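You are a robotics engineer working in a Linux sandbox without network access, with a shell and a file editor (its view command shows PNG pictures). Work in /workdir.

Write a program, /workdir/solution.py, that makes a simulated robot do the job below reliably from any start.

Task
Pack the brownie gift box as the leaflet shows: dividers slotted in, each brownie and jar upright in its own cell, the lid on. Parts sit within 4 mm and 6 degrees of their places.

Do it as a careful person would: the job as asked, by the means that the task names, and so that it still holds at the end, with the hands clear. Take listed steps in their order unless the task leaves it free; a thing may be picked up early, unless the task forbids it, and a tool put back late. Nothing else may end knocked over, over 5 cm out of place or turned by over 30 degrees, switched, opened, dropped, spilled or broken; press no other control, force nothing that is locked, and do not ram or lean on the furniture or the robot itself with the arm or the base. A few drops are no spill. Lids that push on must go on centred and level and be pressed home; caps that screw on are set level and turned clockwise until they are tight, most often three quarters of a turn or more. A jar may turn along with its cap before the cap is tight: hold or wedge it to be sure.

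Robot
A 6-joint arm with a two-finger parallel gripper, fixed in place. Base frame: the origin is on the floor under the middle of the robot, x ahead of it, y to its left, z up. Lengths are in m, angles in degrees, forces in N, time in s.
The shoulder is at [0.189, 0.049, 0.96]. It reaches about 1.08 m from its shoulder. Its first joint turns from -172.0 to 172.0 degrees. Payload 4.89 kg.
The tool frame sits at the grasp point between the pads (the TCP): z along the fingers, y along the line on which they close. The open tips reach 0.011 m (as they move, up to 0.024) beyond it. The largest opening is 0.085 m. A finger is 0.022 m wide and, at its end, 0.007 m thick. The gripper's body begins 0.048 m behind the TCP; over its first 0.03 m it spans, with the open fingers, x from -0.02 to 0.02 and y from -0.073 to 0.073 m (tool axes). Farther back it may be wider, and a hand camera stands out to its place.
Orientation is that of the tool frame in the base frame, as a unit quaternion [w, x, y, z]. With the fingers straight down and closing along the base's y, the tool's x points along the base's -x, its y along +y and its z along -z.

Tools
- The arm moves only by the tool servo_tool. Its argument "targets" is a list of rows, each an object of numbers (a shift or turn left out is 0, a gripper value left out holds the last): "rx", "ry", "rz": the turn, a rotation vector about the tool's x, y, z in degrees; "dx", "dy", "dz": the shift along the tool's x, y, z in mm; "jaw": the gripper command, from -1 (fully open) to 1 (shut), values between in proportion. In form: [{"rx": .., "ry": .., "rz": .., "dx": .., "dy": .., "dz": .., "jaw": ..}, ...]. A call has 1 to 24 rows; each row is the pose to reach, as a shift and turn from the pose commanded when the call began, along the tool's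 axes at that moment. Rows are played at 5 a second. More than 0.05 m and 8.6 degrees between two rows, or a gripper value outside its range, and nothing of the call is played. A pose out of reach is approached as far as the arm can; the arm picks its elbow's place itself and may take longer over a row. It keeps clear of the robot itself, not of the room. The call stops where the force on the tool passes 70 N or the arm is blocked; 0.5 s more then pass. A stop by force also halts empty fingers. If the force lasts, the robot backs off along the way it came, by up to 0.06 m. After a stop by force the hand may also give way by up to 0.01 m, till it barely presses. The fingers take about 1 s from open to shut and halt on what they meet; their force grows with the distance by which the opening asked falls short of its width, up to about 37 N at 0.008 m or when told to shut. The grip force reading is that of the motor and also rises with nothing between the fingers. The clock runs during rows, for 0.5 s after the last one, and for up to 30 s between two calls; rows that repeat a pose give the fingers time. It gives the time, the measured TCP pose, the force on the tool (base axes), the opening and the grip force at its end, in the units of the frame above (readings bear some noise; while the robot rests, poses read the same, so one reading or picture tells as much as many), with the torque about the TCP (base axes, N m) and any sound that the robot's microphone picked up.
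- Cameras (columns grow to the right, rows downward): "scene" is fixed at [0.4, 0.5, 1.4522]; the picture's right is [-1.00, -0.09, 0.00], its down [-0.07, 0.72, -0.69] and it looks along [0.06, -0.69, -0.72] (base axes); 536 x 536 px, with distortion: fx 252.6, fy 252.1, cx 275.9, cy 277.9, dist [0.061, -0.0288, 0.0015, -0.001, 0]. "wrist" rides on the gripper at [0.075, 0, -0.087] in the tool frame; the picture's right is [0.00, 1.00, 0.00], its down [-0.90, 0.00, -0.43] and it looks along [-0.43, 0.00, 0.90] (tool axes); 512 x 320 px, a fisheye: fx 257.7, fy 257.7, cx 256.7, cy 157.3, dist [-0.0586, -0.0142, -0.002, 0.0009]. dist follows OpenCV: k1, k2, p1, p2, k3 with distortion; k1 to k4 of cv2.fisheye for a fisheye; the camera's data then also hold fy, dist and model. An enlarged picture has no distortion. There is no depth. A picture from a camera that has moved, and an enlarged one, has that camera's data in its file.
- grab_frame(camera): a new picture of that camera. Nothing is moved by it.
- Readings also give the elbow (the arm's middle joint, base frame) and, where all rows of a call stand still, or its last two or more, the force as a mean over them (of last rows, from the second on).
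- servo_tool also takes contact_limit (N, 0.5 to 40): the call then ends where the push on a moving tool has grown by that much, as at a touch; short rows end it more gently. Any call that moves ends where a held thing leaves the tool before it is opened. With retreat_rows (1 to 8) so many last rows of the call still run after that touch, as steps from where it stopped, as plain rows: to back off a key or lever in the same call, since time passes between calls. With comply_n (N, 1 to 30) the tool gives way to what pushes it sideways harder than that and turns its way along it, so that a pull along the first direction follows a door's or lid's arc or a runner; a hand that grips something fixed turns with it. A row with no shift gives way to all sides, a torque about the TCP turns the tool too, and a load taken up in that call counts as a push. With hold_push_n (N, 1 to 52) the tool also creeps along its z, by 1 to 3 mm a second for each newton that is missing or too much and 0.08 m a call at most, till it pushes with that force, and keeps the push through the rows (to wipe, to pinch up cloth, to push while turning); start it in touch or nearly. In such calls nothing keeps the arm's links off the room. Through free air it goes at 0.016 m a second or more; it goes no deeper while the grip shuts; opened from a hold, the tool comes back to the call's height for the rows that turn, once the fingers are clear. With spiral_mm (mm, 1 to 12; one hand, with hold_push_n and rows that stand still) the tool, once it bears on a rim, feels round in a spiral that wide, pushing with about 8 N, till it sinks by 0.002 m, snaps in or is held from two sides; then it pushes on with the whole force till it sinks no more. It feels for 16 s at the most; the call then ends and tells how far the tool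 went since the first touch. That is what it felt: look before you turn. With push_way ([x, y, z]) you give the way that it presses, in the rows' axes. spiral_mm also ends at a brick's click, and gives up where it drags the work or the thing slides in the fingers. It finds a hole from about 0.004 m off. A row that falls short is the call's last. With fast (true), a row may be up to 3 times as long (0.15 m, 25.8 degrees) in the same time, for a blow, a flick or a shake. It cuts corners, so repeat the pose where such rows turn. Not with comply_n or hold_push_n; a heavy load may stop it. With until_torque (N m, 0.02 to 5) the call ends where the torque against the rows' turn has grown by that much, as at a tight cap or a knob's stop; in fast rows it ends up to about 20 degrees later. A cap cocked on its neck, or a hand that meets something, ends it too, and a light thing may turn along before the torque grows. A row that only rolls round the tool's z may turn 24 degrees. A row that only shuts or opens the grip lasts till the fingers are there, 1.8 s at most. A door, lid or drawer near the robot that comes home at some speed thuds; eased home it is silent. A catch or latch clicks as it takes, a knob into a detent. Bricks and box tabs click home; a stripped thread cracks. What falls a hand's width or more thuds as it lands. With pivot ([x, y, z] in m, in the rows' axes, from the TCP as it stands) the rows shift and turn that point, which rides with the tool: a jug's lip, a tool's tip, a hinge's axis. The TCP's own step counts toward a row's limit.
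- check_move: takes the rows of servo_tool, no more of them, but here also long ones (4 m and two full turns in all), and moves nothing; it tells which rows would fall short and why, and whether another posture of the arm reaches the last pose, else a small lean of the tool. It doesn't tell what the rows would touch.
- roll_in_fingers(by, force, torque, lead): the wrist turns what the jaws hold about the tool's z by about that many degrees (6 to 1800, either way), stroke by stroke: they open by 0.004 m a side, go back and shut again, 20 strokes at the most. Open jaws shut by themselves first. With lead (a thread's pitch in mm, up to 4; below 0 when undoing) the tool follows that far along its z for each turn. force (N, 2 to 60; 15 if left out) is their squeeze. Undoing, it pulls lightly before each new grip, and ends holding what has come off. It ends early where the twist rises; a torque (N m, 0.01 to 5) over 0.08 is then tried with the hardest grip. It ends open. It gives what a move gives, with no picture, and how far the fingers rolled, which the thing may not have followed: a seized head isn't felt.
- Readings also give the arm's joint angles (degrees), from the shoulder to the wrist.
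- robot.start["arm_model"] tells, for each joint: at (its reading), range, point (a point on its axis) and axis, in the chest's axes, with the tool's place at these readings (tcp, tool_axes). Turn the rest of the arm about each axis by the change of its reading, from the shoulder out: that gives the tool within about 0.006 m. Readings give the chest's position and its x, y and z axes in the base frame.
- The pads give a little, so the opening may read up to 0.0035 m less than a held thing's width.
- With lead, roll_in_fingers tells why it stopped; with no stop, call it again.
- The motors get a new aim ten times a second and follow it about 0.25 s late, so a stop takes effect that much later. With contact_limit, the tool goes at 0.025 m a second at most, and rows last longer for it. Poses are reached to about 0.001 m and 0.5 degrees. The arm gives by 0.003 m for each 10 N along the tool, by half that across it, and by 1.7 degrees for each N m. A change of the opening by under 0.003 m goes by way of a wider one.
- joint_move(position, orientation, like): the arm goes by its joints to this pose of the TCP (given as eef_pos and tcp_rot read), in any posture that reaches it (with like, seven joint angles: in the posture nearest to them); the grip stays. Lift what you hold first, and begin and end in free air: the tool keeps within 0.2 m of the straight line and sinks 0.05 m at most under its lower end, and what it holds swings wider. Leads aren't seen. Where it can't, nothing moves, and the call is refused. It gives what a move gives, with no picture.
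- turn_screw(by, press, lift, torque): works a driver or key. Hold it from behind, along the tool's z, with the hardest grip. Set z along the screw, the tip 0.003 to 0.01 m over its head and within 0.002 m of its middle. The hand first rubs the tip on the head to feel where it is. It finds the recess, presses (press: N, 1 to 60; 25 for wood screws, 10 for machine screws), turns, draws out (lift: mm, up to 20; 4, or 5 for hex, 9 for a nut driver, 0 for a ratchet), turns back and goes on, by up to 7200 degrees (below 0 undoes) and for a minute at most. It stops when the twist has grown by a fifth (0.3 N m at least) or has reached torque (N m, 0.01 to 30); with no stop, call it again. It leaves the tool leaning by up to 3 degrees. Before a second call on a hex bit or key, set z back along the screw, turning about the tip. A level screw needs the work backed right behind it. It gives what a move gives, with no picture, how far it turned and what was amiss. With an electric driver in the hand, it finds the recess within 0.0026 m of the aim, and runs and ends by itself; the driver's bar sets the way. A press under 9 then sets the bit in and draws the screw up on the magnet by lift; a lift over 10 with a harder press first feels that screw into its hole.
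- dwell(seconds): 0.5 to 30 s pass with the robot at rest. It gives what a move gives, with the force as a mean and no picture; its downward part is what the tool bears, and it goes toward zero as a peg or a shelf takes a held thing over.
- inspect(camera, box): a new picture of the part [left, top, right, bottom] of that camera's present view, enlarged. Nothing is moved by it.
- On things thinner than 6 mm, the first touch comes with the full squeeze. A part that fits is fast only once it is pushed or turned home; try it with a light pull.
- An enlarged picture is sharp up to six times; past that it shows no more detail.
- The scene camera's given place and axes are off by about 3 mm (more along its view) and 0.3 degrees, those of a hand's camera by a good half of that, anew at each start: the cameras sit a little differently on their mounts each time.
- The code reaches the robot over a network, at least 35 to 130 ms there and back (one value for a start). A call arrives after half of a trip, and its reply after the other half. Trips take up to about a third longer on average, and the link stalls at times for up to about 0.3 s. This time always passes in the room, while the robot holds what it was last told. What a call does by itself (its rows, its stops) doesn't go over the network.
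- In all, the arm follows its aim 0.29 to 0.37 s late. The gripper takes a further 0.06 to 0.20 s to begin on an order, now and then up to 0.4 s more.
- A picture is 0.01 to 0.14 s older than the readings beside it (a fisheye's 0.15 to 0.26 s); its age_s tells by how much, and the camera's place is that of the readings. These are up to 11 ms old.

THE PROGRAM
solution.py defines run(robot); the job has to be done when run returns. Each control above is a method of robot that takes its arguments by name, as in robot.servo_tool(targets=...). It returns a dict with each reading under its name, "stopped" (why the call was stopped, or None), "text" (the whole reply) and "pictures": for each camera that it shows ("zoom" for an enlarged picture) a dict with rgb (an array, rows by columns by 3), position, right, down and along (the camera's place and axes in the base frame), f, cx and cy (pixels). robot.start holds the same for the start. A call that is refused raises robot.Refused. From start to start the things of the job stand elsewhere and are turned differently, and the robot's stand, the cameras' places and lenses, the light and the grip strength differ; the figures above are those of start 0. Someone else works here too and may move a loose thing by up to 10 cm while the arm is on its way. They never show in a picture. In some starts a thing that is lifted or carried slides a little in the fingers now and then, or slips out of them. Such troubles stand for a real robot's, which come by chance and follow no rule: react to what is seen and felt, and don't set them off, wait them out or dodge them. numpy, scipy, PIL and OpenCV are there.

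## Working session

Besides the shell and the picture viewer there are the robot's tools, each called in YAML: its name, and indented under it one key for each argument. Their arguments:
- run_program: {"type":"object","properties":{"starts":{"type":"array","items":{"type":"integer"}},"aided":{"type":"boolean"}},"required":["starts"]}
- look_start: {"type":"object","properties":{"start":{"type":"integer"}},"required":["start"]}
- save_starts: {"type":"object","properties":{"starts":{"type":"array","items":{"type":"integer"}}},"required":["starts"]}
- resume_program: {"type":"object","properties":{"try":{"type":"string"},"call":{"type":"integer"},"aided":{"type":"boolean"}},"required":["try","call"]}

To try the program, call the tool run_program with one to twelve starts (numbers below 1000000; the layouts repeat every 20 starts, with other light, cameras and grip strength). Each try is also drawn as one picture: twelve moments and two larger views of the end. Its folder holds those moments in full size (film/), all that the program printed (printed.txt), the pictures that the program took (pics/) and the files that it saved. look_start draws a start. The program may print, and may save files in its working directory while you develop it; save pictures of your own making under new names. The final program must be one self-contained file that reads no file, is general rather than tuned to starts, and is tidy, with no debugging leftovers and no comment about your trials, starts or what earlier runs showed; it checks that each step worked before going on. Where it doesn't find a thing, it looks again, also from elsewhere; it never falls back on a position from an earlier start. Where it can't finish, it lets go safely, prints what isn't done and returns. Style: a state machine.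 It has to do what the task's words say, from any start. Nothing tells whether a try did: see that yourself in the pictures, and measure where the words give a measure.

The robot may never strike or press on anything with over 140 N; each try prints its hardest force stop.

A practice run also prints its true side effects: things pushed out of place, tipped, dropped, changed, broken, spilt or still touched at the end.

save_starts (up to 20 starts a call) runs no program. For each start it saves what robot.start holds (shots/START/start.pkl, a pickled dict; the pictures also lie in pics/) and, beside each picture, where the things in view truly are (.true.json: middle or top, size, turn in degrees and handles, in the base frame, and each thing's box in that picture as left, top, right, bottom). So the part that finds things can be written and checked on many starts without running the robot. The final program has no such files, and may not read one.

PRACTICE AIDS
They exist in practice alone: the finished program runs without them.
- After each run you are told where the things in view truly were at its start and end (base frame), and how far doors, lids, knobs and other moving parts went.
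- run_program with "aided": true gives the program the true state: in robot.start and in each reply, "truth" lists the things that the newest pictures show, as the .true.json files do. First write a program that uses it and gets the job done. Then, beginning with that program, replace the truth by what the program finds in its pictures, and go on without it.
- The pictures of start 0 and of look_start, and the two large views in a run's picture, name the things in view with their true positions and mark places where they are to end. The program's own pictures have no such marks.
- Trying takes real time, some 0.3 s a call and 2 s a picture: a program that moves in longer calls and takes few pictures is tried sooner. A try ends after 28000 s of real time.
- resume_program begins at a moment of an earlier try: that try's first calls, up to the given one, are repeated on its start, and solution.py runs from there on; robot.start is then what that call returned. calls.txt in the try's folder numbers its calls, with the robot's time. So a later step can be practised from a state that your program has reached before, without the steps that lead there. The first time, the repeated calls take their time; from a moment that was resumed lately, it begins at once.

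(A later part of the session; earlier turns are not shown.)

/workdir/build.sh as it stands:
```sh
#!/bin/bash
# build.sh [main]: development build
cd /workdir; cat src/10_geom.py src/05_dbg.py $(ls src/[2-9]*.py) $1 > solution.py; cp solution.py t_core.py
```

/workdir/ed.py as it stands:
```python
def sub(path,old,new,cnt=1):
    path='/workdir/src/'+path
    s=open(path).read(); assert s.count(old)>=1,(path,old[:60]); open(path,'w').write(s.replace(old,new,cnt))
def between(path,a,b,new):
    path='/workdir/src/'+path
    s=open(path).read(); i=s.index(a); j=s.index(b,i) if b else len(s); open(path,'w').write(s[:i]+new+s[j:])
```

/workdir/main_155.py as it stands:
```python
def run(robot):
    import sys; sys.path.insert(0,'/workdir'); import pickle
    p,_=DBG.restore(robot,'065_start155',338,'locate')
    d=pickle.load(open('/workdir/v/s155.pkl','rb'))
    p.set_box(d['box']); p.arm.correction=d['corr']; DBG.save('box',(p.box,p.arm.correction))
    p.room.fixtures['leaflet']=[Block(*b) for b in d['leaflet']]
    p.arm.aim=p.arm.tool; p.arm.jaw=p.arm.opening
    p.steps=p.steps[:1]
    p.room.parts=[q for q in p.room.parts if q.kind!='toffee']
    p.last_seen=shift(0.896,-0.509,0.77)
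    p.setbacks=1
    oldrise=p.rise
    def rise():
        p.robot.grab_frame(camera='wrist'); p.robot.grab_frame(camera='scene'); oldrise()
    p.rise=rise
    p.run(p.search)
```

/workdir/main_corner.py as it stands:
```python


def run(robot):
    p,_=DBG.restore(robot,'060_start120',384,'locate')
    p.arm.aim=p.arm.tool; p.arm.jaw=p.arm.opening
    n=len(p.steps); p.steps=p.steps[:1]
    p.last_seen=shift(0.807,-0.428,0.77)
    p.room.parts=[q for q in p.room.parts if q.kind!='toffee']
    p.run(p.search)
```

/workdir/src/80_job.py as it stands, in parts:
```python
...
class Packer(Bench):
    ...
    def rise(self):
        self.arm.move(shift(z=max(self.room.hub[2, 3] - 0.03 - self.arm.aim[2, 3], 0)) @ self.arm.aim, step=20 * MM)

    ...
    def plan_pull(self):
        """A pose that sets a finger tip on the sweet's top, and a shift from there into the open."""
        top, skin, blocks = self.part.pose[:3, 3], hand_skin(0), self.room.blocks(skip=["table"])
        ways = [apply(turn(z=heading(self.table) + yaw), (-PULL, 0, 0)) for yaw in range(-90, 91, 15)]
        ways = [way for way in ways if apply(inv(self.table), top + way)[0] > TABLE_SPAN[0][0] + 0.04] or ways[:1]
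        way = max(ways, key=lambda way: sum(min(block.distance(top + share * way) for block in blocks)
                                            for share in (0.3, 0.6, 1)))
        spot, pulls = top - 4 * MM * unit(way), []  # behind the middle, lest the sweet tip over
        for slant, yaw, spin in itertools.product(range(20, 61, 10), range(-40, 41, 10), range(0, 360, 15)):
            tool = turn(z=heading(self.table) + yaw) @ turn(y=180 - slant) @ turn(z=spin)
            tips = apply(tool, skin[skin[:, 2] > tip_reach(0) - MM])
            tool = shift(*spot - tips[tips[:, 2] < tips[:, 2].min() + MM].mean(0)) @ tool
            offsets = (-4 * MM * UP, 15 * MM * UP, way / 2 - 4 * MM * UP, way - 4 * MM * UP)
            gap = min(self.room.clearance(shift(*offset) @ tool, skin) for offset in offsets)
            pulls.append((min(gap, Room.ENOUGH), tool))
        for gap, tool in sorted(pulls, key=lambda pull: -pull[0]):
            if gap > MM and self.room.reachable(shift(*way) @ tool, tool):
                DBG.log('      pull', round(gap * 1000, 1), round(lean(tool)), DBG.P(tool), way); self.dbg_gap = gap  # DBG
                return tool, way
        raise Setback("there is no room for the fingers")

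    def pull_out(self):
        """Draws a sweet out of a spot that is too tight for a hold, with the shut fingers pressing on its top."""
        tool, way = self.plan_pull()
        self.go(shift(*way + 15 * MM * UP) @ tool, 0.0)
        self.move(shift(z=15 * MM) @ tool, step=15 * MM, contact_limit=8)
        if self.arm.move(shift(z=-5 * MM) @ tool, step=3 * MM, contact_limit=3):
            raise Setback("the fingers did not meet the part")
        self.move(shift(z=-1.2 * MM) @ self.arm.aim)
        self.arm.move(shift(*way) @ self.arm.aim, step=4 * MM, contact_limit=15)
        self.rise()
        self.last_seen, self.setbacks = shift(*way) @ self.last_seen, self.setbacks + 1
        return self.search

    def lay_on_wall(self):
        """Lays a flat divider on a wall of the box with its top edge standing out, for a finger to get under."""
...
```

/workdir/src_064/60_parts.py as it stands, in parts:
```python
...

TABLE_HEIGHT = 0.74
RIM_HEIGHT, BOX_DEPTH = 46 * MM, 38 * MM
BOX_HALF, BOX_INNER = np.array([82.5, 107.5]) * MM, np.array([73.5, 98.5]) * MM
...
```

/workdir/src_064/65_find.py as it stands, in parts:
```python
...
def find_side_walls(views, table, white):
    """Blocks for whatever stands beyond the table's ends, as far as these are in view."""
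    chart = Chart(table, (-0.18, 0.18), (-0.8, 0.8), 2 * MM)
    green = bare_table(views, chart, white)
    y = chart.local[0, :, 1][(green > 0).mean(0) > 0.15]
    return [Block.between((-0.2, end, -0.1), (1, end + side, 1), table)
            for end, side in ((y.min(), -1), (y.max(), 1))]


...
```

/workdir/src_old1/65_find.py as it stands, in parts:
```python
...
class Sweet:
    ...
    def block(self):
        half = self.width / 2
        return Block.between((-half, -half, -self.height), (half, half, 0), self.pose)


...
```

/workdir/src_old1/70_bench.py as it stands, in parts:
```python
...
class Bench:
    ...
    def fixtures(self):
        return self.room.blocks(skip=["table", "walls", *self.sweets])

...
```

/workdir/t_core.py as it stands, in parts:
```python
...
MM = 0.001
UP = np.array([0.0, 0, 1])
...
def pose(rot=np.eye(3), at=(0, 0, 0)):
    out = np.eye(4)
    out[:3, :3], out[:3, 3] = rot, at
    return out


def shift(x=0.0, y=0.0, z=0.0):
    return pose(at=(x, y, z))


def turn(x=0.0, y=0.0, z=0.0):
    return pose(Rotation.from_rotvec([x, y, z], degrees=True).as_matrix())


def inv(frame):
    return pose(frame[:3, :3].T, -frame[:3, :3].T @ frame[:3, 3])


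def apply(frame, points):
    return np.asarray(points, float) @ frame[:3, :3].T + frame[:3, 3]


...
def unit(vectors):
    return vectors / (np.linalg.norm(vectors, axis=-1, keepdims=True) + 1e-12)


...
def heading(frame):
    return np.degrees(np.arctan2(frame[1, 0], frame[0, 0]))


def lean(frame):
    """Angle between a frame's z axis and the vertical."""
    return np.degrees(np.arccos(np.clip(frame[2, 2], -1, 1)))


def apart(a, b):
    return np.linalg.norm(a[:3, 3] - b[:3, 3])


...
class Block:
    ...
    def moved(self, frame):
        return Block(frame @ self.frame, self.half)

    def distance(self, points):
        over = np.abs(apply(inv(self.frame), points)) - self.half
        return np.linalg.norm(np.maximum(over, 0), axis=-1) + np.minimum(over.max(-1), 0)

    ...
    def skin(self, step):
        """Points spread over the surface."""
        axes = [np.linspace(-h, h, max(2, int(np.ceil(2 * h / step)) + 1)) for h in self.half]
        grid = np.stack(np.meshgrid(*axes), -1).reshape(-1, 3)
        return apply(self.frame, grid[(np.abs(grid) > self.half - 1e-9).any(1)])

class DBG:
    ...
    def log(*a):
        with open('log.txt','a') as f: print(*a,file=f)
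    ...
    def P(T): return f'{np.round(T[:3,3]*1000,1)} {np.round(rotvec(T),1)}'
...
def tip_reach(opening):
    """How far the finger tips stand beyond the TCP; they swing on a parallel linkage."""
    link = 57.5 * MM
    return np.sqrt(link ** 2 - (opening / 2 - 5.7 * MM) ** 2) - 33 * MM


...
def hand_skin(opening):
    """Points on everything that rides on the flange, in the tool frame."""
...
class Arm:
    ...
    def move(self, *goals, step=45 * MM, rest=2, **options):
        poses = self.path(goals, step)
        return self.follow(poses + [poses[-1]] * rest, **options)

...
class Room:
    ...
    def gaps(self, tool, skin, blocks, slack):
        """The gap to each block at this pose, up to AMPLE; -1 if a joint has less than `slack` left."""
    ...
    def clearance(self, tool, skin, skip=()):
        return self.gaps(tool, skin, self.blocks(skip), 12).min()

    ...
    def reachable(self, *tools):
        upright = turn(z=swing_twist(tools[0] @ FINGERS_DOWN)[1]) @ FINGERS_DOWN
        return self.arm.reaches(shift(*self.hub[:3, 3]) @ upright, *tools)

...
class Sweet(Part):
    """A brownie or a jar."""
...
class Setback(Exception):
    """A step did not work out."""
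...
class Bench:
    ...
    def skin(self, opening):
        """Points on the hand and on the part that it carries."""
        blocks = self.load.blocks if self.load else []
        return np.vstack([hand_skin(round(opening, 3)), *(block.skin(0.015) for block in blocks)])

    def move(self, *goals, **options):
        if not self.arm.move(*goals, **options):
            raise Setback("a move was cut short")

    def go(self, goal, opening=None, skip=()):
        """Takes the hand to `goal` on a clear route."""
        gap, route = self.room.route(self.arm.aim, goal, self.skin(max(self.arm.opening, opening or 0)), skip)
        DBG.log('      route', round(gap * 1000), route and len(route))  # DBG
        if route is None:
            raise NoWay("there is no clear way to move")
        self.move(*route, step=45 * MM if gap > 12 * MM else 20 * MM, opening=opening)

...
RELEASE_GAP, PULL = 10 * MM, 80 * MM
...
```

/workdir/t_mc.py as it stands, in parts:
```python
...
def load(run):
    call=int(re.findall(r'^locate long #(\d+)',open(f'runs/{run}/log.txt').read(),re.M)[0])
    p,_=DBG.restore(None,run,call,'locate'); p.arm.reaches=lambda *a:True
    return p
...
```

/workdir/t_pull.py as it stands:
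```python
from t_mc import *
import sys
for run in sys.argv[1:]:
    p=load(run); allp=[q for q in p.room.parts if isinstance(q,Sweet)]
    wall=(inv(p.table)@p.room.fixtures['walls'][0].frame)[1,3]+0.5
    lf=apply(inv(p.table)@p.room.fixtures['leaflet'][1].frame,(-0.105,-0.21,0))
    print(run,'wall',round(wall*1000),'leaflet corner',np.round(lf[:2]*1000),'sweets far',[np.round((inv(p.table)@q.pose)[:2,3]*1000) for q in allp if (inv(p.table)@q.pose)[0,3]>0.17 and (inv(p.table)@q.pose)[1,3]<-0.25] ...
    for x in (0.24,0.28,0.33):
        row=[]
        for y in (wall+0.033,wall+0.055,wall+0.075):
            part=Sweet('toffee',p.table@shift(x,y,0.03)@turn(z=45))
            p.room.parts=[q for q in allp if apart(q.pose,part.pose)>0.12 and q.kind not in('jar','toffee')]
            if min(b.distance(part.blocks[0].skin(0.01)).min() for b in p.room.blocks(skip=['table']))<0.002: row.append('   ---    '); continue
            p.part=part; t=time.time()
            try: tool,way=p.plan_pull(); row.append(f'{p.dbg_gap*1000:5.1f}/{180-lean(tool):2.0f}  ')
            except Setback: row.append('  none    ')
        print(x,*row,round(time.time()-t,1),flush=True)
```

```bash
cd /workdir && python - <<'EOF'
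from ed import *
sub('65_find.py','''            for end, side in ((y.min(), -1), (y.max(), 1))]''','''            for end, side in ((y.min() - WALL_GAP, -1), (y.max() + WALL_GAP, 1))]''')
sub('60_parts.py','''TABLE_HEIGHT = 0.74
''','''TABLE_HEIGHT, WALL_GAP = 0.74, 8 * MM  # the table stands clear of the walls by at least this gap
''')
between('80_job.py','''        spot, pulls = top - 4 * MM''','''    def pull_out(self):''','''        spot, tools = top - 4 * MM * unit(way), []  # behind the middle, lest the sweet tip over
        for slant, yaw, spin in itertools.product(range(20, 61, 5), range(-40, 41, 5), range(0, 360, 10)):
            tool = turn(z=heading(self.table) + yaw) @ turn(y=180 - slant) @ turn(z=spin)
            tips = apply(tool, skin[skin[:, 2] > tip_reach(0) - MM])
            tools.append(shift(*spot - tips[tips[:, 2] < tips[:, 2].min() + MM].mean(0)) @ tool)
        offsets = (-3 * MM * UP, 15 * MM * UP, way / 2 - 3 * MM * UP, way - 3 * MM * UP)
        pulls = [(min(self.room.clearance(shift(*offset) @ tool, skin) for offset in offsets), tool)
                 for tool in sorted(tools, key=lambda tool: -self.room.clearance(tool, skin))[:300]]
        for gap, tool in sorted(pulls, key=lambda pull: -pull[0]):
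            if gap > 0 and self.room.reachable(shift(*way) @ tool, tool):
                DBG.log('      pull', round(gap * 1000, 1), round(lean(tool)), DBG.P(tool), way); self.dbg_gap = gap  # DBG
                return tool, way
        raise Setback("there is no room for the fingers")

''')
EOF
sed -i 's/^    p.arm.aim=p.arm.tool; p.arm.jaw/    p.room.fixtures["walls"][0]=p.room.fixtures["walls"][0].moved(shift(y=-0.008))\n&/' main_155.py
./build.sh main_155.py
sed -i 's/^    wall=(inv/    p.room.fixtures["walls"][0]=p.room.fixtures["walls"][0].moved(p.table@shift(y=-0.008)@inv(p.table))\n&/; s/for x in (0.24,0.28,0.33)/for x in (0.31,0.33,0.36)/; s/(wall+0.033,wall+0.055,wall+0.075)/(-0.425,-0.405,-0.383)/' t_pull.py
timeout 550 python t_pull.py 065_start155 060_start120 063_start142
```

```text
065_start155 wall -466 leaflet corner [ 244. -344.] sweets far [array([ 237., -420.])]
0.31  11.6/55    14.3/55     3.2/45   3.4
0.33   2.4/45     5.8/55     none     2.8
0.36   none       none       none     2.0
060_start120 wall -466 leaflet corner [ 220. -304.] sweets far [array([ 246., -388.])]
0.31   9.8/45    11.4/40    11.0/55   4.9
0.33   6.1/55     3.0/55     2.3/40   4.9
0.36   none       none       none     4.9
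063_start142 wall -464 leaflet corner [ 247. -285.] sweets far [array([ 292., -384.])]
0.31  25.0/50    27.0/50    27.0/45   4.3
0.33  11.3/50    21.7/40    20.8/45   4.9
0.36  11.0/50    12.4/50     9.8/45   4.1
```

```bash
cd /workdir && cat > t_pull3.py <<'EOF'
from t_mc import *
for run,xy in (('065_start155',(0.33,-0.383)),('065_start155',(0.327,-0.385)),('065_start155',(0.35,-0.4)),('060_start120',(0.35,-0.39))):
    p=load(run); allp=[q for q in p.room.parts if isinstance(q,Sweet)]
    p.room.fixtures["walls"][0]=p.room.fixtures["walls"][0].moved(p.table@shift(y=-0.008)@inv(p.table))
    part=Sweet('toffee',p.table@shift(*xy,0.03)@turn(z=45))
    p.room.parts=[q for q in allp if apart(q.pose,part.pose)>0.12 and q.kind not in('jar','toffee')]
    names=['joint']+[k+str(i) for k,v in p.room.fixtures.items() for i,b in enumerate(v)]+[q.kind+str(i) for i,q in enumerate(p.room.parts) for b in q.blocks]
    blocks=p.room.blocks(); skin=hand_skin(0); top=part.pose[:3,3]
    for wy in (15,0):
        way=apply(turn(z=heading(p.table)+wy),(-PULL,0,0))
        def mk(slant,yaw,spin,back=4):
            tool = turn(z=heading(p.table) + yaw) @ turn(y=180 - slant) @ turn(z=spin)
            tips = apply(tool, skin[skin[:, 2] > tip_reach(0) - MM])
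            return shift(*top-back*MM*unit(way) - tips[tips[:, 2] < tips[:, 2].min() + MM].mean(0)) @ tool
        A=sorted(itertools.product(range(20, 61, 5), range(-40, 41, 5), range(0, 360, 10)),key=lambda a:-p.room.clearance(mk(*a),skin))[:100]
        res=[]
        for a in A:
            G=np.array([p.room.gaps(shift(*o)@mk(*a),skin,blocks,12) for o in (-3 * MM * UP, 15 * MM * UP, way - 3 * MM * UP)]); res.append((G.min(),a,G))
        print(run,xy,wy,'touch only',round(p.room.clearance(mk(*A[0]),skin)*1000,1),A[0])
        res.sort(key=lambda r:-r[0])
        for m,a,G in res[:2]: print('  ',round(m*1000,1),a,{n:np.round(v*1000).tolist() for n,v in zip(names,G.T) if v.min()<0.008})
EOF
python t_pull3.py
```

```text
065_start155 (0.33, -0.383) 15 touch only 3.9 (50, -15, 80)
   1.7 (55, -20, 80) {'leaflet0': [2.0, 6.0, 30.0], 'leaflet1': [8.0, 8.0, 30.0]}
   -0.7 (50, -20, 80) {'leaflet0': [-1.0, 3.0, 30.0], 'leaflet1': [4.0, 5.0, 30.0]}
065_start155 (0.33, -0.383) 0 touch only 4.8 (50, -15, 80)
   4.7 (50, -15, 80) {'walls0': [5.0, 5.0, 15.0], 'leaflet0': [5.0, 8.0, 26.0], 'leaflet1': [8.0, 9.0, 30.0]}
   3.2 (55, -15, 70) {'walls0': [4.0, 4.0, 14.0], 'leaflet0': [3.0, 7.0, 27.0], 'leaflet1': [7.0, 8.0, 30.0]}
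065_start155 (0.327, -0.385) 15 touch only 5.4 (55, -20, 80)
   4.6 (55, -20, 80) {'leaflet0': [5.0, 7.0, 30.0]}
   2.2 (50, -20, 80) {'leaflet0': [2.0, 5.0, 30.0], 'leaflet1': [7.0, 7.0, 30.0]}
065_start155 (0.327, -0.385) 0 touch only 6.3 (55, -20, 80)
   5.5 (55, -20, 260) {'walls0': [6.0, 6.0, 6.0], 'leaflet0': [5.0, 8.0, 30.0]}
   5.5 (55, -20, 80) {'leaflet0': [5.0, 8.0, 30.0]}
065_start155 (0.35, -0.4) 15 touch only -2.0 (50, -20, 230)
   -4.5 (55, -20, 50) {'walls0': [4.0, 4.0, -4.0], 'leaflet0': [-4.0, -4.0, 30.0], 'leaflet1': [-1.0, 11.0, 30.0]}
   -4.5 (55, -25, 60) {'walls0': [16.0, 16.0, 7.0], 'leaflet0': [-5.0, -4.0, 30.0], 'leaflet1': [-0.0, -0.0, 30.0]}
065_start155 (0.35, -0.4) 0 touch only -2.3 (50, -20, 50)
   -3.0 (60, -20, 240) {'walls0': [-2.0, -2.0, -2.0], 'leaflet0': [-3.0, -1.0, 29.0], 'leaflet1': [2.0, 12.0, 30.0], 'raspberry1': [7.0, 24.0, 30.0], 'blondie4': [-3.0, 14.0, -2.0]}
   -3.5 (50, -20, 60) {'walls0': [0.0, 0.0, 10.0], 'leaflet0': [-3.0, -3.0, 28.0], 'leaflet1': [4.0, 10.0, 30.0]}
060_start120 (0.35, -0.39) 15 touch only 2.5 (30, -20, 0)
   -1.2 (35, -25, 0) {'walls0': [17.0, 17.0, 5.0], 'leaflet0': [-1.0, -1.0, 13.0], 'leaflet1': [1.0, 15.0, 18.0]}
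   -1.8 (30, -25, 350) {'walls0': [10.0, 10.0, 0.0], 'leaflet0': [1.0, -2.0, 15.0], 'leaflet1': [1.0, 19.0, 19.0]}
060_start120 (0.35, -0.39) 0 touch only 2.0 (30, -25, 170)
   0.3 (30, -20, 10) {'walls0': [2.0, 2.0, 13.0], 'leaflet0': [1.0, 0.0, 4.0]}
   -0.8 (25, -30, 340) {'walls0': [5.0, 5.0, 15.0], 'leaflet0': [1.0, 2.0, -1.0], 'leaflet1': [1.0, 19.0, 13.0]}
```

```bash
cd /workdir && python - <<'EOF'
from ed import *
between('80_job.py','''        way = max(ways, key=lambda way: sum(min(block.distance(top + share * way)''','''        for slant, yaw, spin in itertools.product(range(20, 61, 5)''','''        ways.sort(key=lambda way: -sum(min(block.distance(top + share * way) for block in blocks)
                                       for share in (0.3, 0.6, 1)))
        tools, pulls = [], []
''')
between('80_job.py','''            tools.append(shift(*spot - tips''','''            if gap > 0 and self.room.reachable(shift(*way) @ tool, tool):''','''            tools.append(shift(*top - tips[tips[:, 2] < tips[:, 2].min() + MM].mean(0)) @ tool)
        tools.sort(key=lambda tool: -self.room.clearance(tool, skin))
        for tool, way in itertools.product(tools[:200], ways[:3]):
            tool = shift(*-4 * MM * unit(way)) @ tool  # behind the middle, lest the sweet tip over
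            offsets = (15 * MM * UP, *(share * way - 3 * MM * UP for share in (0, 0.5, 1)))
            pulls.append((min(self.room.clearance(shift(*offset) @ tool, skin) for offset in offsets), tool, way))
        for gap, tool, way in sorted(pulls, key=lambda pull: -pull[0]):
''')
EOF
./build.sh main_155.py; grep -n "def plan_pull" -A42 src/80_job.py
sed -i 's/for x in (0.31,0.33,0.36)/for x in (0.33,0.345)/' t_pull.py; timeout 550 python t_pull.py 065_start155 060_start120
```

```text
461:    def plan_pull(self):
462-        """A pose that sets a finger tip on the sweet's top, and a shift from there into the open."""
463-        top, skin, blocks = self.part.pose[:3, 3], hand_skin(0), self.room.blocks(skip=["table"])
464-        ways = [apply(turn(z=heading(self.table) + yaw), (-PULL, 0, 0)) for yaw in range(-90, 91, 15)]
465-        ways = [way for way in ways if apply(inv(self.table), top + way)[0] > TABLE_SPAN[0][0] + 0.04] or ways[:1]
466-        ways.sort(key=lambda way: -sum(min(block.distance(top + share * way) for block in blocks)
467-                                       for share in (0.3, 0.6, 1)))
468-        tools, pulls = [], []
469-        for slant, yaw, spin in itertools.product(range(20, 61, 5), range(-40, 41, 5), range(0, 360, 10)):
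470-            tool = turn(z=heading(self.table) + yaw) @ turn(y=180 - slant) @ turn(z=spin)
471-            tips = apply(tool, skin[skin[:, 2] > tip_reach(0) - MM])
472-            tools.append(shift(*top - tips[tips[:, 2] < tips[:, 2].min() + MM].mean(0)) @ tool)
473-        tools.sort(key=lambda tool: -self.room.clearance(tool, skin))
474-        for tool, way in itertools.product(tools[:200], ways[:3]):
475-            tool = shift(*-4 * MM * unit(way)) @ tool  # behind the middle, lest the sweet tip over
476-            offsets = (15 * MM * UP, *(share * way - 3 * MM * UP for share in (0, 0.5, 1)))
477-            pulls.append((min(self.room.clearance(shift(*offset) @ tool, skin) for offset in offsets), tool, way))
478-        for gap, tool, way in sorted(pulls, key=lambda pull: -pull[0]):
479-            if gap > 0 and self.room.reachable(shift(*way) @ tool, tool):
480-                DBG.log('      pull', round(gap * 1000, 1), round(lean(tool)), DBG.P(tool), way); self.dbg_gap = gap  # DBG
481-                return tool, way
482-        raise Setback("there is no room for the fingers")
483-
484-    def pull_out(self):
485-        """Draws a sweet out of a spot that is too tight for a hold, with the shut fingers pressing on its top."""
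486-        tool, way = self.plan_pull()
487-        self.go(shift(*way + 15 * MM * UP) @ tool, 0.0)
488-        self.move(shift(z=15 * MM) @ tool, step=15 * MM, contact_limit=8)
489-        if self.arm.move(shift(z=-5 * MM) @ tool, step=3 * MM, contact_limit=3):
490-            raise Setback("the fingers did not meet the part")
491-        self.move(shift(z=-1.2 * MM) @ self.arm.aim)
492-        self.arm.move(shift(*way) @ self.arm.aim, step=4 * MM, contact_limit=15)
493-        self.rise()
494-        self.last_seen, self.setbacks = shift(*way) @ self.last_seen, self.setbacks + 1
495-        return self.search
496-
497-    def lay_on_wall(self):
498-        """Lays a flat divider on a wall of the box with its top edge standing out, for a finger to get under."""
499-        face = UP * np.sign((self.arm.tool @ self.load.pose)[2, 1])
500-        for slide, (out, along) in itertools.product((0, 15 * MM, -15 * MM), SIDES[::-1]):
501-            edge = out * (*BOX_HALF + 13 * MM, 0) + along * slide + UP * self.load.half[1]
502-            part = self.load.at(self.box @ pose(np.column_stack([np.cross(face, out), face, out]), edge))
503-            tool, plan = part.pose @ inv(self.load.pose), self.room.plan_grasp(part)
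065_start155 wall -466 leaflet corner [ 244. -344.] sweets far [array([ 237., -420.])]
0.33   2.4/45     5.8/55     1.7/55   4.6
0.345   none       none       none     4.4
060_start120 wall -466 leaflet corner [ 220. -304.] sweets far [array([ 246., -388.])]
0.33   7.0/55     3.7/45     3.8/40   6.9
0.345   4.9/55     0.2/40     none     6.5
```

resume_program:
  try: "064_start155"
  call: 367

```text
start 155: the program ran to its end; ended at 657 s after 179 calls; force stops 0; side effects: none; picture: runs/069_start155/film.png
truly, at the start (base frame, m): long gold divider middle [0.578, 0.253, 0.762], turned -6.0 degrees; long gold divider middle [0.575, 0.217, 0.762], turned -6.0 degrees; short gold divider middle [0.571, 0.182, 0.762], turned -6.0 degrees; short gold divider middle [0.568, 0.146, 0.762], turned -6.0 degrees; short gold divider middle [0.564, 0.11, 0.762], turned -6.0 degrees; toffee sauce jar middle [0.674, -0.354, 0.763], turned 112.0 degrees; toffee sauce jar middle [0.808, -0.16, 0.757], turned 52.0 degrees; toffee brownie middle [0.896, -0.509, 0.755], turned -40.0 degrees; toffee brownie middle [0.508, -0.036, 0.755], turned -4.0 degrees; toffee brownie middle [0.505, -0.25, 0.758], turned -21.0 degrees; toffee brownie middle [0.616, -0.512, 0.755], turned 134.0 degrees; pistachio brownie middle [0.649, -0.26, 0.761], turned -165.0 degrees; pistachio brownie middle [0.508, -0.499, 0.755], turned -129.0 degrees; raspberry brownie middle [0.718, -0.509, 0.755], turned 168.0 degrees; raspberry brownie middle [0.536, -0.118, 0.757], turned -169.0 degrees; blondie middle [0.793, -0.302, 0.761], turned 11.0 degrees
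truly, at the end (base frame, m): long gold divider middle [0.636, -0.091, 0.765], turned -90.0 degrees; long gold divider middle [0.686, -0.091, 0.765], turned -90.0 degrees; short gold divider middle [0.661, -0.091, 0.765], turned 0.0 degrees; short gold divider middle [0.661, -0.141, 0.765], turned 0.0 degrees; short gold divider middle [0.662, -0.041, 0.765], turned 0.0 degrees; toffee sauce jar middle [0.66, -0.117, 0.765], turned 108.0 degrees; toffee sauce jar middle [0.662, -0.067, 0.765], turned 55.0 degrees; toffee brownie middle [0.66, -0.164, 0.763], turned -90.0 degrees; toffee brownie middle [0.712, -0.067, 0.763], turned -2.0 degrees; toffee brownie middle [0.612, -0.115, 0.763], turned -1.0 degrees; toffee brownie middle [0.661, -0.016, 0.763], turned 89.0 degrees; pistachio brownie middle [0.649, -0.26, 0.761], turned -165.0 degrees; pistachio brownie middle [0.508, -0.499, 0.755], turned -129.0 degrees; raspberry brownie middle [0.718, -0.509, 0.755], turned 168.0 degrees; raspberry brownie middle [0.536, -0.118, 0.757], turned -169.0 degrees; blondie middle [0.793, -0.302, 0.761], turned 11.0 degrees
The box is packed and its lid is on.
```

```bash
cd /workdir && cp final_064.py solution.py; cut -c1-220 $(ls -d runs/069*)/log.txt | head -70
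```

```text
search toffee #338
      route 20 1
    t449.9 n14 [ 871.  -460.5  937.1] err[0.9 1.2 0.6] F[0.09, -0.42, 0.45] T[0.01, 0.05, -0.01] w85.2 g0.1    
    view 1 search
      shape 0.78 toffee [ 0.986 -0.479  0.772] 0.96 0.78
locate toffee #343
      plan toffee 0 None
SETBACK 449.9 locate toffee there is no room for the fingers None [ 213. -368.  198.]
recover toffee #343
    t452.5 n3 [ 871.  -460.4  937.3] err[0.4 0.6 0.4] F[-0.06, -0.1, -0.07] T[0.05, 0.03, 0.0] w85.2 g0.0    
search toffee #346
      route 20 1
    t455.1 n9 [ 908.4 -439.7  924.5] err[-0.  -1.   0.3] F[0.02, -0.02, -0.26] T[0.0, -0.04, -0.02] w85.2 g0.0    
    view 2 search
      shape 0.89 toffee [ 0.985 -0.478  0.772] 0.96 1.0
locate toffee #350
      plan toffee 0 None
pull_out toffee #350
      pull 7.9 125 [ 971.9 -481.2  793.6] [98.7 82.3 33.3] [-0.07741659 -0.02016609  0.        ]
      route 20 2
    t466.6 n24 [ 831.3 -406.8  825.1] err[ 0.1 -0.3 -1.3] F[-0.5, 0.3, 0.2] T[-0.03, 0.01, -0.02] w0.0 g28.0    
    t468.5 n6 [ 895.6 -500.   809. ] err[1.1 1.3 0.4] F[0.71, -0.3, 0.02] T[-0.02, 0.0, 0.0] w0.0 g27.7    
    t472.9 n10 [ 972.4 -481.1  807.6] err[ 0.5  0.  -1. ] F[0.33, -0.04, -0.08] T[-0.02, -0.04, -0.04] w0.0 g27.4 {'contact_limit': 8}   
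    t475.8 n11 [ 972.5 -481.2  789.7] err[ 0.6 -0.1  1.1] F[-0.1, 0.25, 1.98] T[-0.01, -0.01, 0.01] w0.0 g27.4 {'contact_limit': 3}   
SETBACK 475.8 pull_out toffee the fingers did not meet the part None [ 315. -388.   50.]
recover toffee #361
    t477.9 n3 [ 972.  -480.5  793. ] err[0.1 0.6 4.4] F[0.95, 0.62, 7.04] T[0.08, 0.21, -0.03] w64.6 g0.0    
    t480.2 n8 [ 972.1 -481.4  855.6] err[ 0.2 -0.3  0. ] F[0.1, 0.13, 0.07] T[0.0, -0.01, -0.01] w62.0 g0.1    
search toffee #365
      route 20 2
    t486.2 n24 [ 918.6 -422.   924. ] err[ 0.1 -0.3 -0.2] F[0.4, 1.0, 0.1] T[0.03, 0.02, -0.02] w84.6 g0.0    
    t487.1 n1 [ 918.6 -422.1  924.1] err[ 0.1 -0.4 -0.1] F[-0.9, 0.3, 0.3] T[0.02, 0.0, 0.01] w84.6 g0.1    
    view 3 search
      route 20 1
    t490.1 n8 [ 803.1 -342.4  981. ] err[-0.5 -1.4  0.5] F[-0.52, 0.21, -0.22] T[0.01, -0.01, -0.02] w84.6 g0.0    
    view 4 search
      remeasure blondie 0.67 0.72 [-1.1  0.2 -0.9] [ 0.4 -2.8 -0.1] z 0.0066 lean 0.5
      remeasure blondie 0.88 0.84 [ 0.7 -0.1 -4.6] [ 0.7  0.  -0.3] z 0.0019 lean 2.0
      remeasure raspberry 0.85 1.0 [-0.1  0.5 -0.4] [ 0.4  0.1 -0.7] z 0.0004 lean 0.4
      route 20 1
    t494.2 n10 [ 573.3 -339.8  979.1] err[-0.3 -0.4 -1.4] F[-0.11, -0.17, -0.33] T[-0.02, 0.01, 0.01] w84.6 g0.1    
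    view 5 search
      remeasure pistachio 0.94 0.87 [ 0.4 -0.4 -0.9] [ 0.8 -0.5  0.2] z 0.0047 lean 1.2
      remeasure pistachio 0.8 1.0 [-1.4  0.  -3.2] [ 0.8 -0.1 -0.8] z 0.0001 lean 0.9
      remeasure blondie 0.69 1.0 [-0.6 -1.1  1.5] [ 0.8  1.  -0.1] z 0.0081 lean 1.6
      remeasure raspberry 0.94 1.0 [-1.8 -0.6 -0. ] [ 1.3 -0.3 -0.6] z 0.0004 lean 1.6
      route 20 1
    t499.5 n12 [802.7 -70.6 980.4] err[-2.8  0.4  0. ] F[0.13, 0.33, -0.05] T[-0.02, -0.01, 0.02] w84.6 g0.1    
    view 6 search
      remeasure blondie 0.6 1.0 [-2.3 -2.6  1.4] [ 2.7 -1.7  0.6] z 0.0032 lean 4.8
      shape 0.56 jar [ 0.785 -0.268  0.772] 0.35 0.23
      route 20 1
    t504.2 n10 [575.4 -69.6 980. ] err[-0.1 -0.2 -0.4] F[-0.08, -0.19, -0.2] T[-0.02, -0.01, -0.01] w84.6 g0.1    
    view 7 search
      remeasure raspberry 0.94 0.99 [-1.  -0.8  2. ] [ 1.   0.1 -0.6] z 0.0016 lean 5.9
      remeasure pistachio 0.99 0.85 [-3.   0.5  2. ] [ 2.  -0.1  0.2] z 0.0067 lean 3.1
      route 20 1
    t510.0 n14 [876.5 230.5 980.8] err[-1.1  2.   0.5] F[0.34, 0.09, 0.35] T[0.01, 0.03, 0.0] w84.6 g0.0    
    view 8 search
      remeasure lid 0.92 0.0 [ 0.4  0.7 -0.1] [ 0.2  0.3 -0.4] z -0.0005 lean 0.4
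      route 20 1
    t514.1 n10 [616.8 209.3 979.7] err[-0.7 -1.  -0.6] F[-0.35, 0.12, -0.05] T[-0.02, -0.01, -0.02] w84.6 g0.0    
    view 9 search
      strays [(0.86, array([ 0.986, -0.502])), (0.15, array([ 0.881, -0.562])), (0.11, array([ 0.938, -0.541])), (0.1, array([ 0.758, -0.564]))]
      route 20 1
    t521.4 n21 [ 912.2 -459.8  879.7] err[ 2.5  0.8 -0.8] F[0.17, -0.19, 0.08] T[-0.01, 0.0, 0.0] w84.6 g0.1    
    view 10 search
      shape 0.91 toffee [ 0.967 -0.473  0.771] 0.91 0.59
      route 20 1
    t523.2 n3 [ 910.6 -460.1  880.8] err[0.9 0.5 0.3] F[-0.08, 0.22, 0.09] T[-0.03, 0.01, -0.02] w84.6 g0.3    
```

```bash
cd /workdir && cut -c1-220 $(ls -d runs/069*)/log.txt | sed -n '70,200p' | grep -v "route\|view\|remeasure" | head -75
```

```text
    t523.2 n3 [ 910.6 -460.1  880.8] err[0.9 0.5 0.3] F[-0.08, 0.22, 0.09] T[-0.03, 0.01, -0.02] w84.6 g0.3    
      toppled [('jar', 0.58, 9, 177), ('brownie', 0.31, -7, 173)] [ 968.2 -477.9  744.7] [-61.4 168.8  -4.7]
locate toffee #410
      plan toffee 0 None
SETBACK 523.2 locate toffee there is no room for the fingers None [ 253. -367.  141.]
recover toffee #410
    t532.7 n3 [ 910.6 -460.1  880.8] err[0.6 0.3 0.2] F[0.06, 0.08, -0.13] T[-0.02, -0.01, 0.01] w84.6 g0.0    
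search toffee #413
    t534.7 n6 [ 891.9 -433.4  924.5] err[ 1.5 -0.1  0.3] F[-0.35, 0.42, 0.03] T[0.0, -0.02, 0.02] w84.6 g0.0    
      shape 0.88 toffee [ 0.967 -0.475  0.773] 1.0 0.89
locate toffee #417
      plan toffee 0 None
SETBACK 534.7 locate toffee there is no room for the fingers None [ 234. -341.  185.]
recover toffee #417
    t537.1 n3 [ 891.9 -433.4  924.5] err[ 1.1 -0.1  0.2] F[0.13, -0.34, -0.19] T[-0.01, -0.02, 0.01] w84.6 g0.0    
search toffee #420
    t538.5 n3 [ 890.5 -435.   924.7] err[ 0.7 -0.6  0.5] F[0.08, -0.05, -0.04] T[0.0, 0.01, -0.01] w84.6 g0.1    
      shape 0.89 toffee [ 0.967 -0.475  0.773] 1.0 1.0
locate toffee #424
      plan toffee 0 None
pull_out toffee #424
      pull 9.7 125 [ 953.8 -477.8  794.7] [98.7 82.3 33.3] [-0.07741659 -0.02016609  0.        ]
    t550.0 n24 [ 877.5 -498.4  810. ] err[ 1.1 -0.5  0.3] F[-0.1, 0.2, -0.7] T[0.01, -0.01, -0.05] w0.1 g27.9    
    t551.1 n2 [ 877.4 -498.5  810. ] err[ 1.  -0.6  0.3] F[0.11, -0.18, 0.3] T[0.0, -0.01, -0.02] w0.1 g28.4    
    t555.4 n10 [ 955.1 -478.4  809.9] err[ 1.2 -0.6  0.2] F[0.36, 0.15, 0.1] T[-0.01, 0.0, 0.01] w0.1 g28.1 {'contact_limit': 8}   
    t558.3 n11 [ 954.6 -477.7  790.8] err[0.7 0.1 1.1] F[-0.02, -0.11, -0.24] T[0.02, 0.0, -0.03] w0.1 g28.2 {'contact_limit': 3}   
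SETBACK 558.3 pull_out toffee the fingers did not meet the part None [ 297. -385.   51.]
recover toffee #431
    t560.4 n3 [ 954.9 -477.3  795.9] err[0.8 0.4 5.8] F[0.73, -0.05, 5.43] T[0.06, 0.15, 0.02] w64.1 g0.0    
    t562.8 n8 [ 954.1 -477.2  855.8] err[-0.   0.5  0.2] F[0.13, 0.17, 0.23] T[0.0, 0.0, 0.03] w62.0 g0.0    
search toffee #435
    t569.0 n24 [ 883.7 -434.   923.5] err[0.4 1.3 0.2] F[0.3, -0.4, 0.4] T[0.04, 0.05, 0.04] w84.8 g0.1    
    t570.3 n3 [ 889.5 -433.5  924.1] err[-0.1  0.9 -0.1] F[0.2, -0.2, 0.34] T[-0.01, 0.01, -0.04] w84.8 g0.1    
      shape 0.83 toffee [ 0.952 -0.47   0.772] 0.99 1.0
locate toffee #446
      plan toffee 0 None
SETBACK 570.3 locate toffee there is no room for the fingers None [ 232. -341.  184.]
recover toffee #446
    t572.7 n3 [ 889.5 -433.6  924.1] err[-0.   0.3 -0. ] F[0.02, 0.02, -0.02] T[0.0, -0.02, 0.03] w84.8 g0.0    
search toffee #449
    t574.9 n7 [ 910.8 -435.4  936.9] err[-0.6  0.1  0.4] F[-0.07, 0.13, 0.01] T[0.0, 0.02, 0.01] w84.8 g0.0    
      shape 0.68 toffee [ 0.952 -0.469  0.77 ] 0.99 1.0
locate toffee #453
      plan toffee 0 None
SETBACK 574.9 locate toffee there is no room for the fingers None [ 253. -343.  197.]
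recover toffee #453
    t577.9 n3 [ 910.8 -435.4  937. ] err[-0.4  0.1  0.3] F[0.1, 0.07, -0.01] T[0.03, 0.0, 0.01] w84.8 g0.0    
search toffee #456
    t579.9 n6 [ 904.3 -444.6  937.6] err[ 0.2 -0.5  1.1] F[0.08, 0.04, -0.21] T[0.02, 0.0, 0.04] w84.8 g0.0    
      shape 0.91 toffee [ 0.952 -0.47   0.77 ] 0.99 1.0
locate toffee #460
      plan toffee 0 None
pull_out toffee #460
      pull 7.4 125 [ 938.9 -473.   791.7] [98.7 82.3 33.3] [-0.07741659 -0.02016609  0.        ]
    t596.5 n24 [ 807.3 -399.2  847.3] err[ 1.5  1.  -0.7] F[0.3, -0.3, 0.6] T[0.0, 0.02, -0.01] w0.0 g28.0    
    t598.4 n6 [ 861.3 -493.2  807.6] err[-0.2 -0.1  0.9] F[0.15, -0.36, 0.62] T[-0.01, 0.02, 0.02] w0.0 g27.7    
    t602.7 n10 [ 939.8 -472.6  806.2] err[ 0.9  0.4 -0.5] F[0.22, 0.19, 0.07] T[0.02, 0.0, 0.0] w0.0 g28.4 {'contact_limit': 8}   
    t605.2 n11 [ 938.6 -472.9  789.9] err[-0.3  0.1  3.2] F[0.5, 0.5, 0.8] T[0.01, -0.02, 0.0] w0.0 g27.8 {'contact_limit': 3}  stopped in row 10: the force on the tool changed by as much as was asked; the commanded pose
    t606.5 n3 [ 938.5 -473.   789.8] err[-0.1 -0.1  1.1] F[-0.31, 0.12, 2.62] T[0.04, -0.03, -0.01] w0.0 g28.4    
    t612.0 n24 [ 861.3 -493.2  789.7] err[ 0.1 -0.1  1. ] F[1.9, 0.6, 3.8] T[0.02, -0.02, -0.01] w0.0 g28.2 {'contact_limit': 15}   
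    t612.9 n1 [ 861.2 -493.2  789.7] err[ 0.  -0.1  1. ] F[0.9, 0.19, 2.9] T[0.02, -0.07, -0.02] w0.0 g28.0 {'contact_limit': 15}   
    t615.2 n8 [ 861.4 -493.5  855.9] err[ 0.2 -0.4  0.3] F[-0.02, 0.27, -0.08] T[0.0, -0.04, -0.04] w0.0 g27.6    
search toffee #476
    t621.4 n24 [ 807.5 -424.7  929.4] err[-0.   0.6 -2. ] F[0.1, -0.9, -0.3] T[0.0, -0.01, 0.01] w84.9 g0.0    
    t622.9 n4 [ 828.3 -462.2  934.5] err[-0.   0.3 -2. ] F[0.18, -0.28, 0.31] T[-0.01, -0.02, 0.01] w84.9 g0.0    
      shape 1.02 toffee [ 0.875 -0.49   0.77 ] 0.99 1.0
locate toffee #485
      plan toffee 7.1 (2.0, 270.0, 20.0, 0.0, 0.0, 0.055, 0.041, 0.012, 0.0, 0.0)
    t626.0 n7 [ 872.9 -488.6  853.1] err[ 1.4 -0.2 -0.1] F[0.44, -0.34, 0.08] T[-0.01, -0.01, -0.02] w54.9 g0.0    
grasp toffee #489
      plan toffee 7.4 (2.0, 270.0, 20.0, 0.0, 0.0, 0.055, 0.041, 0.012, 0.0, 0.0)
    t632.6 n24 [ 848.8 -452.1  814.9] err[-0.1  0.1 -0.3] F[0.0, -1.6, 0.2] T[-0.02, -0.01, -0.01] w54.9 g0.0    
    t634.1 n4 [ 870.9 -486.9  809.1] err[-0.8  1.5  0.9] F[0.13, -0.43, 0.04] T[0.01, -0.05, -0.04] w54.9 g0.0    
    t636.2 n3 [ 872.1 -487.7  783.4] err[0.4 0.7 0.2] F[0.11, -0.06, -0.14] T[-0.03, -0.02, 0.02] w54.9 g0.0 {'contact_limit': 6}   
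    t637.9 n3 [ 872.1 -487.7  783.6] err[0.3 0.5 0.4] F[-0.17, 0.11, -0.03] T[-0.02, -0.03, -0.01] w41.0 g16.4    
```

```bash
cd /workdir && python - <<'EOF'
from ed import *
sub('80_job.py','share * way - 3 * MM * UP','share * way - 5 * MM * UP')
between('80_job.py','''        self.go(shift(*way + 15 * MM * UP) @ tool, 0.0)''','''    def lay_on_wall(self):''','''        outside = shift(*way + 15 * MM * UP) @ tool
        self.go(outside, 0.0)
        touched = (self.arm.move(shift(z=15 * MM) @ tool, step=15 * MM, contact_limit=8)
                   and not self.arm.move(shift(z=-9 * MM) @ tool, step=3 * MM, contact_limit=3))
        if touched:
            self.arm.move(shift(z=-1.8 * MM) @ self.arm.aim)
            self.arm.move(shift(*way) @ self.arm.aim, step=4 * MM, contact_limit=15)
            self.last_seen = shift(*way) @ self.last_seen
        self.arm.move(shift(z=15 * MM) @ self.arm.aim, outside, step=15 * MM)
        self.rise()
        self.setbacks += 1
        return self.search

''')
EOF
./build.sh main_155.py
```

```text
(no output)
```

resume_program:
  try: "064_start155"
  call: 367

```text
start 155: the program ran to its end; ended at 526 s after 65 calls; force stops 0; side effects: none; picture: runs/070_start155/film.png
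truly, at the start (base frame, m): long gold divider middle [0.578, 0.253, 0.762], turned -6.0 degrees; long gold divider middle [0.575, 0.217, 0.762], turned -6.0 degrees; short gold divider middle [0.571, 0.182, 0.762], turned -6.0 degrees; short gold divider middle [0.568, 0.146, 0.762], turned -6.0 degrees; short gold divider middle [0.564, 0.11, 0.762], turned -6.0 degrees; toffee sauce jar middle [0.674, -0.354, 0.763], turned 112.0 degrees; toffee sauce jar middle [0.808, -0.16, 0.757], turned 52.0 degrees; toffee brownie middle [0.896, -0.509, 0.755], turned -40.0 degrees; toffee brownie middle [0.508, -0.036, 0.755], turned -4.0 degrees; toffee brownie middle [0.505, -0.25, 0.758], turned -21.0 degrees; toffee brownie middle [0.616, -0.512, 0.755], turned 134.0 degrees; pistachio brownie middle [0.649, -0.26, 0.761], turned -165.0 degrees; pistachio brownie middle [0.508, -0.499, 0.755], turned -129.0 degrees; raspberry brownie middle [0.718, -0.509, 0.755], turned 168.0 degrees; raspberry brownie middle [0.536, -0.118, 0.757], turned -169.0 degrees; blondie middle [0.793, -0.302, 0.761], turned 11.0 degrees
truly, at the end (base frame, m): long gold divider middle [0.636, -0.091, 0.765], turned -90.0 degrees; long gold divider middle [0.686, -0.091, 0.765], turned -90.0 degrees; short gold divider middle [0.661, -0.091, 0.765], turned 0.0 degrees; short gold divider middle [0.661, -0.141, 0.765], turned 0.0 degrees; short gold divider middle [0.662, -0.041, 0.765], turned 0.0 degrees; toffee sauce jar middle [0.66, -0.117, 0.765], turned 108.0 degrees; toffee sauce jar middle [0.662, -0.067, 0.765], turned 55.0 degrees; toffee brownie middle [0.66, -0.165, 0.763], turned -93.0 degrees; toffee brownie middle [0.712, -0.067, 0.763], turned -2.0 degrees; toffee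 brownie middle [0.612, -0.115, 0.763], turned -1.0 degrees; toffee brownie middle [0.661, -0.016, 0.763], turned 89.0 degrees; pistachio brownie middle [0.649, -0.26, 0.761], turned -165.0 degrees; pistachio brownie middle [0.508, -0.499, 0.755], turned -129.0 degrees; raspberry brownie middle [0.718, -0.509, 0.755], turned 168.0 degrees; raspberry brownie middle [0.536, -0.118, 0.757], turned -169.0 degrees; blondie middle [0.793, -0.302, 0.761], turned 11.0 degrees
The box is packed and its lid is on.
```

```bash
cd /workdir && cp final_064.py solution.py; cut -c1-200 $(ls -d runs/070*)/log.txt | grep -v "route\|view" | head -45; grep -n "^locate toffee\|^pull_out\|^search" runs/06[12]*/log.txt | head
```

```text
search toffee #338
    t449.9 n14 [ 871.  -460.5  937.1] err[0.9 1.2 0.6] F[0.09, -0.42, 0.45] T[0.01, 0.05, -0.01] w85.2 g0.1    
      shape 0.78 toffee [ 0.986 -0.479  0.772] 0.96 0.78
locate toffee #343
      plan toffee 0 None
SETBACK 449.9 locate toffee there is no room for the fingers None [ 213. -368.  198.]
recover toffee #343
    t452.7 n3 [ 871.  -460.4  937.2] err[0.4 0.6 0.3] F[-0.06, -0.1, -0.07] T[0.05, 0.03, 0.0] w85.2 g0.0    
search toffee #346
    t455.3 n9 [ 907.9 -439.2  924.7] err[-0.5 -0.5  0.5] F[0.04, 0.06, -0.28] T[0.0, -0.04, -0.02] w85.2 g0.0    
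      shape 0.89 toffee [ 0.983 -0.479  0.773] 0.83 0.9
locate toffee #350
      plan toffee 0 None
pull_out toffee #350
      pull 7.2 125 [ 970.1 -482.3  794.4] [98.7 82.3 33.3] [-0.07741659 -0.02016609  0.        ]
    t468.2 n24 [ 830.  -407.9  825.9] err[ 0.2 -0.5 -1.1] F[-0.3, 0.2, 0.0] T[-0.02, 0.01, -0.01] w0.0 g28.0    
    t470.1 n6 [ 893.9 -500.8  809.5] err[1.2 1.6 0.1] F[0.69, -0.31, 0.0] T[-0.02, 0.0, 0.0] w0.0 g27.7    
    t474.4 n10 [ 971.  -481.9  809.1] err[ 0.9  0.3 -0.3] F[0.34, -0.04, -0.09] T[-0.02, -0.04, -0.04] w0.0 g27.4 {'contact_limit': 8}   
    t477.0 n12 [ 971.1 -483.1  789.8] err[ 1.  -0.9  4.4] F[0.4, -0.3, -0.7] T[0.0, -0.04, 0.0] w0.0 g27.1 {'contact_limit': 3}  stopped in row 10: the force on the tool changed by as much as was aske
    t478.3 n3 [ 970.6 -482.4  789.8] err[-0.5  0.7  1.8] F[-0.21, -0.85, 3.07] T[0.01, -0.04, 0.03] w0.0 g27.4    
    t483.8 n24 [ 893.1 -503.1  789.6] err[-0.6  0.2  1.6] F[1.4, 0.1, 2.7] T[0.01, -0.07, 0.04] w0.0 g27.4 {'contact_limit': 15}   
    t484.6 n1 [ 893.  -503.2  789.6] err[-0.7  0.1  1.6] F[0.85, 0.28, 3.02] T[-0.01, -0.03, 0.03] w0.0 g27.6 {'contact_limit': 15}   
    t486.8 n7 [ 891.5 -501.   810.1] err[-1.2  1.4  0.7] F[0.1, -0.12, -0.07] T[-0.01, 0.02, 0.04] w0.0 g27.5    
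    t488.9 n7 [ 892.7 -501.7  856.1] err[ 0.6 -0.   0.5] F[-0.02, -0.27, -0.02] T[0.0, 0.0, 0.0] w0.0 g27.9    
search toffee #368
    t495.1 n24 [ 856.7 -454.4  933.6] err[-0.7 -1.1 -1.4] F[0.6, -0.1, -0.6] T[0.01, -0.02, 0.01] w85.1 g0.1    
    t496.4 n3 [ 863.8 -464.9  935.7] err[-0.9 -0.3 -0.8] F[0.15, 0.14, 0.24] T[-0.03, 0.03, -0.01] w85.1 g0.1    
      shape 1.02 toffee [ 0.907 -0.5    0.77 ] 0.99 1.0
locate toffee #377
      plan toffee 5.5 (2.0, 270.0, 20.0, 0.0, 0.0, 0.055, 0.041, 0.012, 0.0, 0.0)
    t499.4 n7 [ 904.2 -497.2  853.7] err[0.8 0.1 0.5] F[0.25, 0.27, -0.02] T[0.0, -0.01, 0.01] w55.1 g0.1    
      remeasure toffee 0.93 0.98 [ 0.3 -0.6 -0.4] [ 0.4  0.  -0.1] z -0.0001 lean 0.9
grasp toffee #381
      plan toffee 5.7 (3.0, 270.0, 30.0, 0.0, 0.0, 0.055, 0.041, 0.012, 0.0, 0.0)
    t502.1 n6 [ 901.8 -496.3  809.5] err[-1.  -0.   1.5] F[0.22, -0.21, -0.11] T[-0.02, -0.01, -0.01] w55.1 g0.1    
    t504.1 n3 [ 902.3 -495.3  784.4] err[-0.5  1.   1.4] F[-0.12, 0.16, -0.32] T[0.03, 0.02, 0.01] w55.1 g0.1 {'contact_limit': 6}   
    t506.0 n3 [ 902.3 -495.3  784.5] err[-0.5  0.8  1.3] F[-0.08, 0.05, 0.03] T[-0.01, 0.01, -0.03] w41.3 g19.1    
    t507.9 n6 [ 902.5 -495.3  853.6] err[-0.3  0.8  0.4] F[0.3, -0.2, -0.7] T[0.0, 0.01, 0.02] w41.3 g19.0    
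carry toffee #388
    t511.5 n14 [ 661.7 -159.1  854.4] err[ 1.8  0.  -0.8] F[-0.18, 0.23, -0.45] T[-0.02, 0.01, -0.03] w41.3 g19.1    
align toffee #390
      held 0.93 0.0 [-0.1  0.4  0.6] [-0.3 -0.   0.5]
insert toffee #391
    t513.3 n3 [ 660.8 -158.6  851.2] err[ 0.8  0.6 -0.5] F[0.38, -0.28, -0.57] T[0.01, 0.0, 0.0] w41.3 g19.3    
    t515.5 n8 [ 660.3 -159.5  833.5] err[ 0.3 -0.3 -0.2] F[0.22, -0.33, -0.6] T[-0.01, 0.02, -0.01] w41.3 g19.4 {'contact_limit': 5}   
runs/061_start120/log.txt:1:search toffee #384
runs/061_start120/log.txt:6:locate toffee #388
runs/061_start120/log.txt:11:search toffee #389
runs/061_start120/log.txt:16:locate toffee #393
runs/061_start120/log.txt:22:search toffee #395
runs/061_start120/log.txt:27:locate toffee #399
runs/061_start120/log.txt:33:search toffee #401
runs/061_start120/log.txt:38:locate toffee #407
runs/061_start120/log.txt:44:search toffee #409
runs/061_start120/log.txt:49:locate toffee #413
```

```bash
cd /workdir && sed -i 's/^    n=len(p.steps)/    p.room.fixtures["walls"][0]=p.room.fixtures["walls"][0].moved(p.table@shift(y=-0.008)@inv(p.table))\n&/' main_corner.py && ./build.sh main_corner.py
```

```text
(no output)
```

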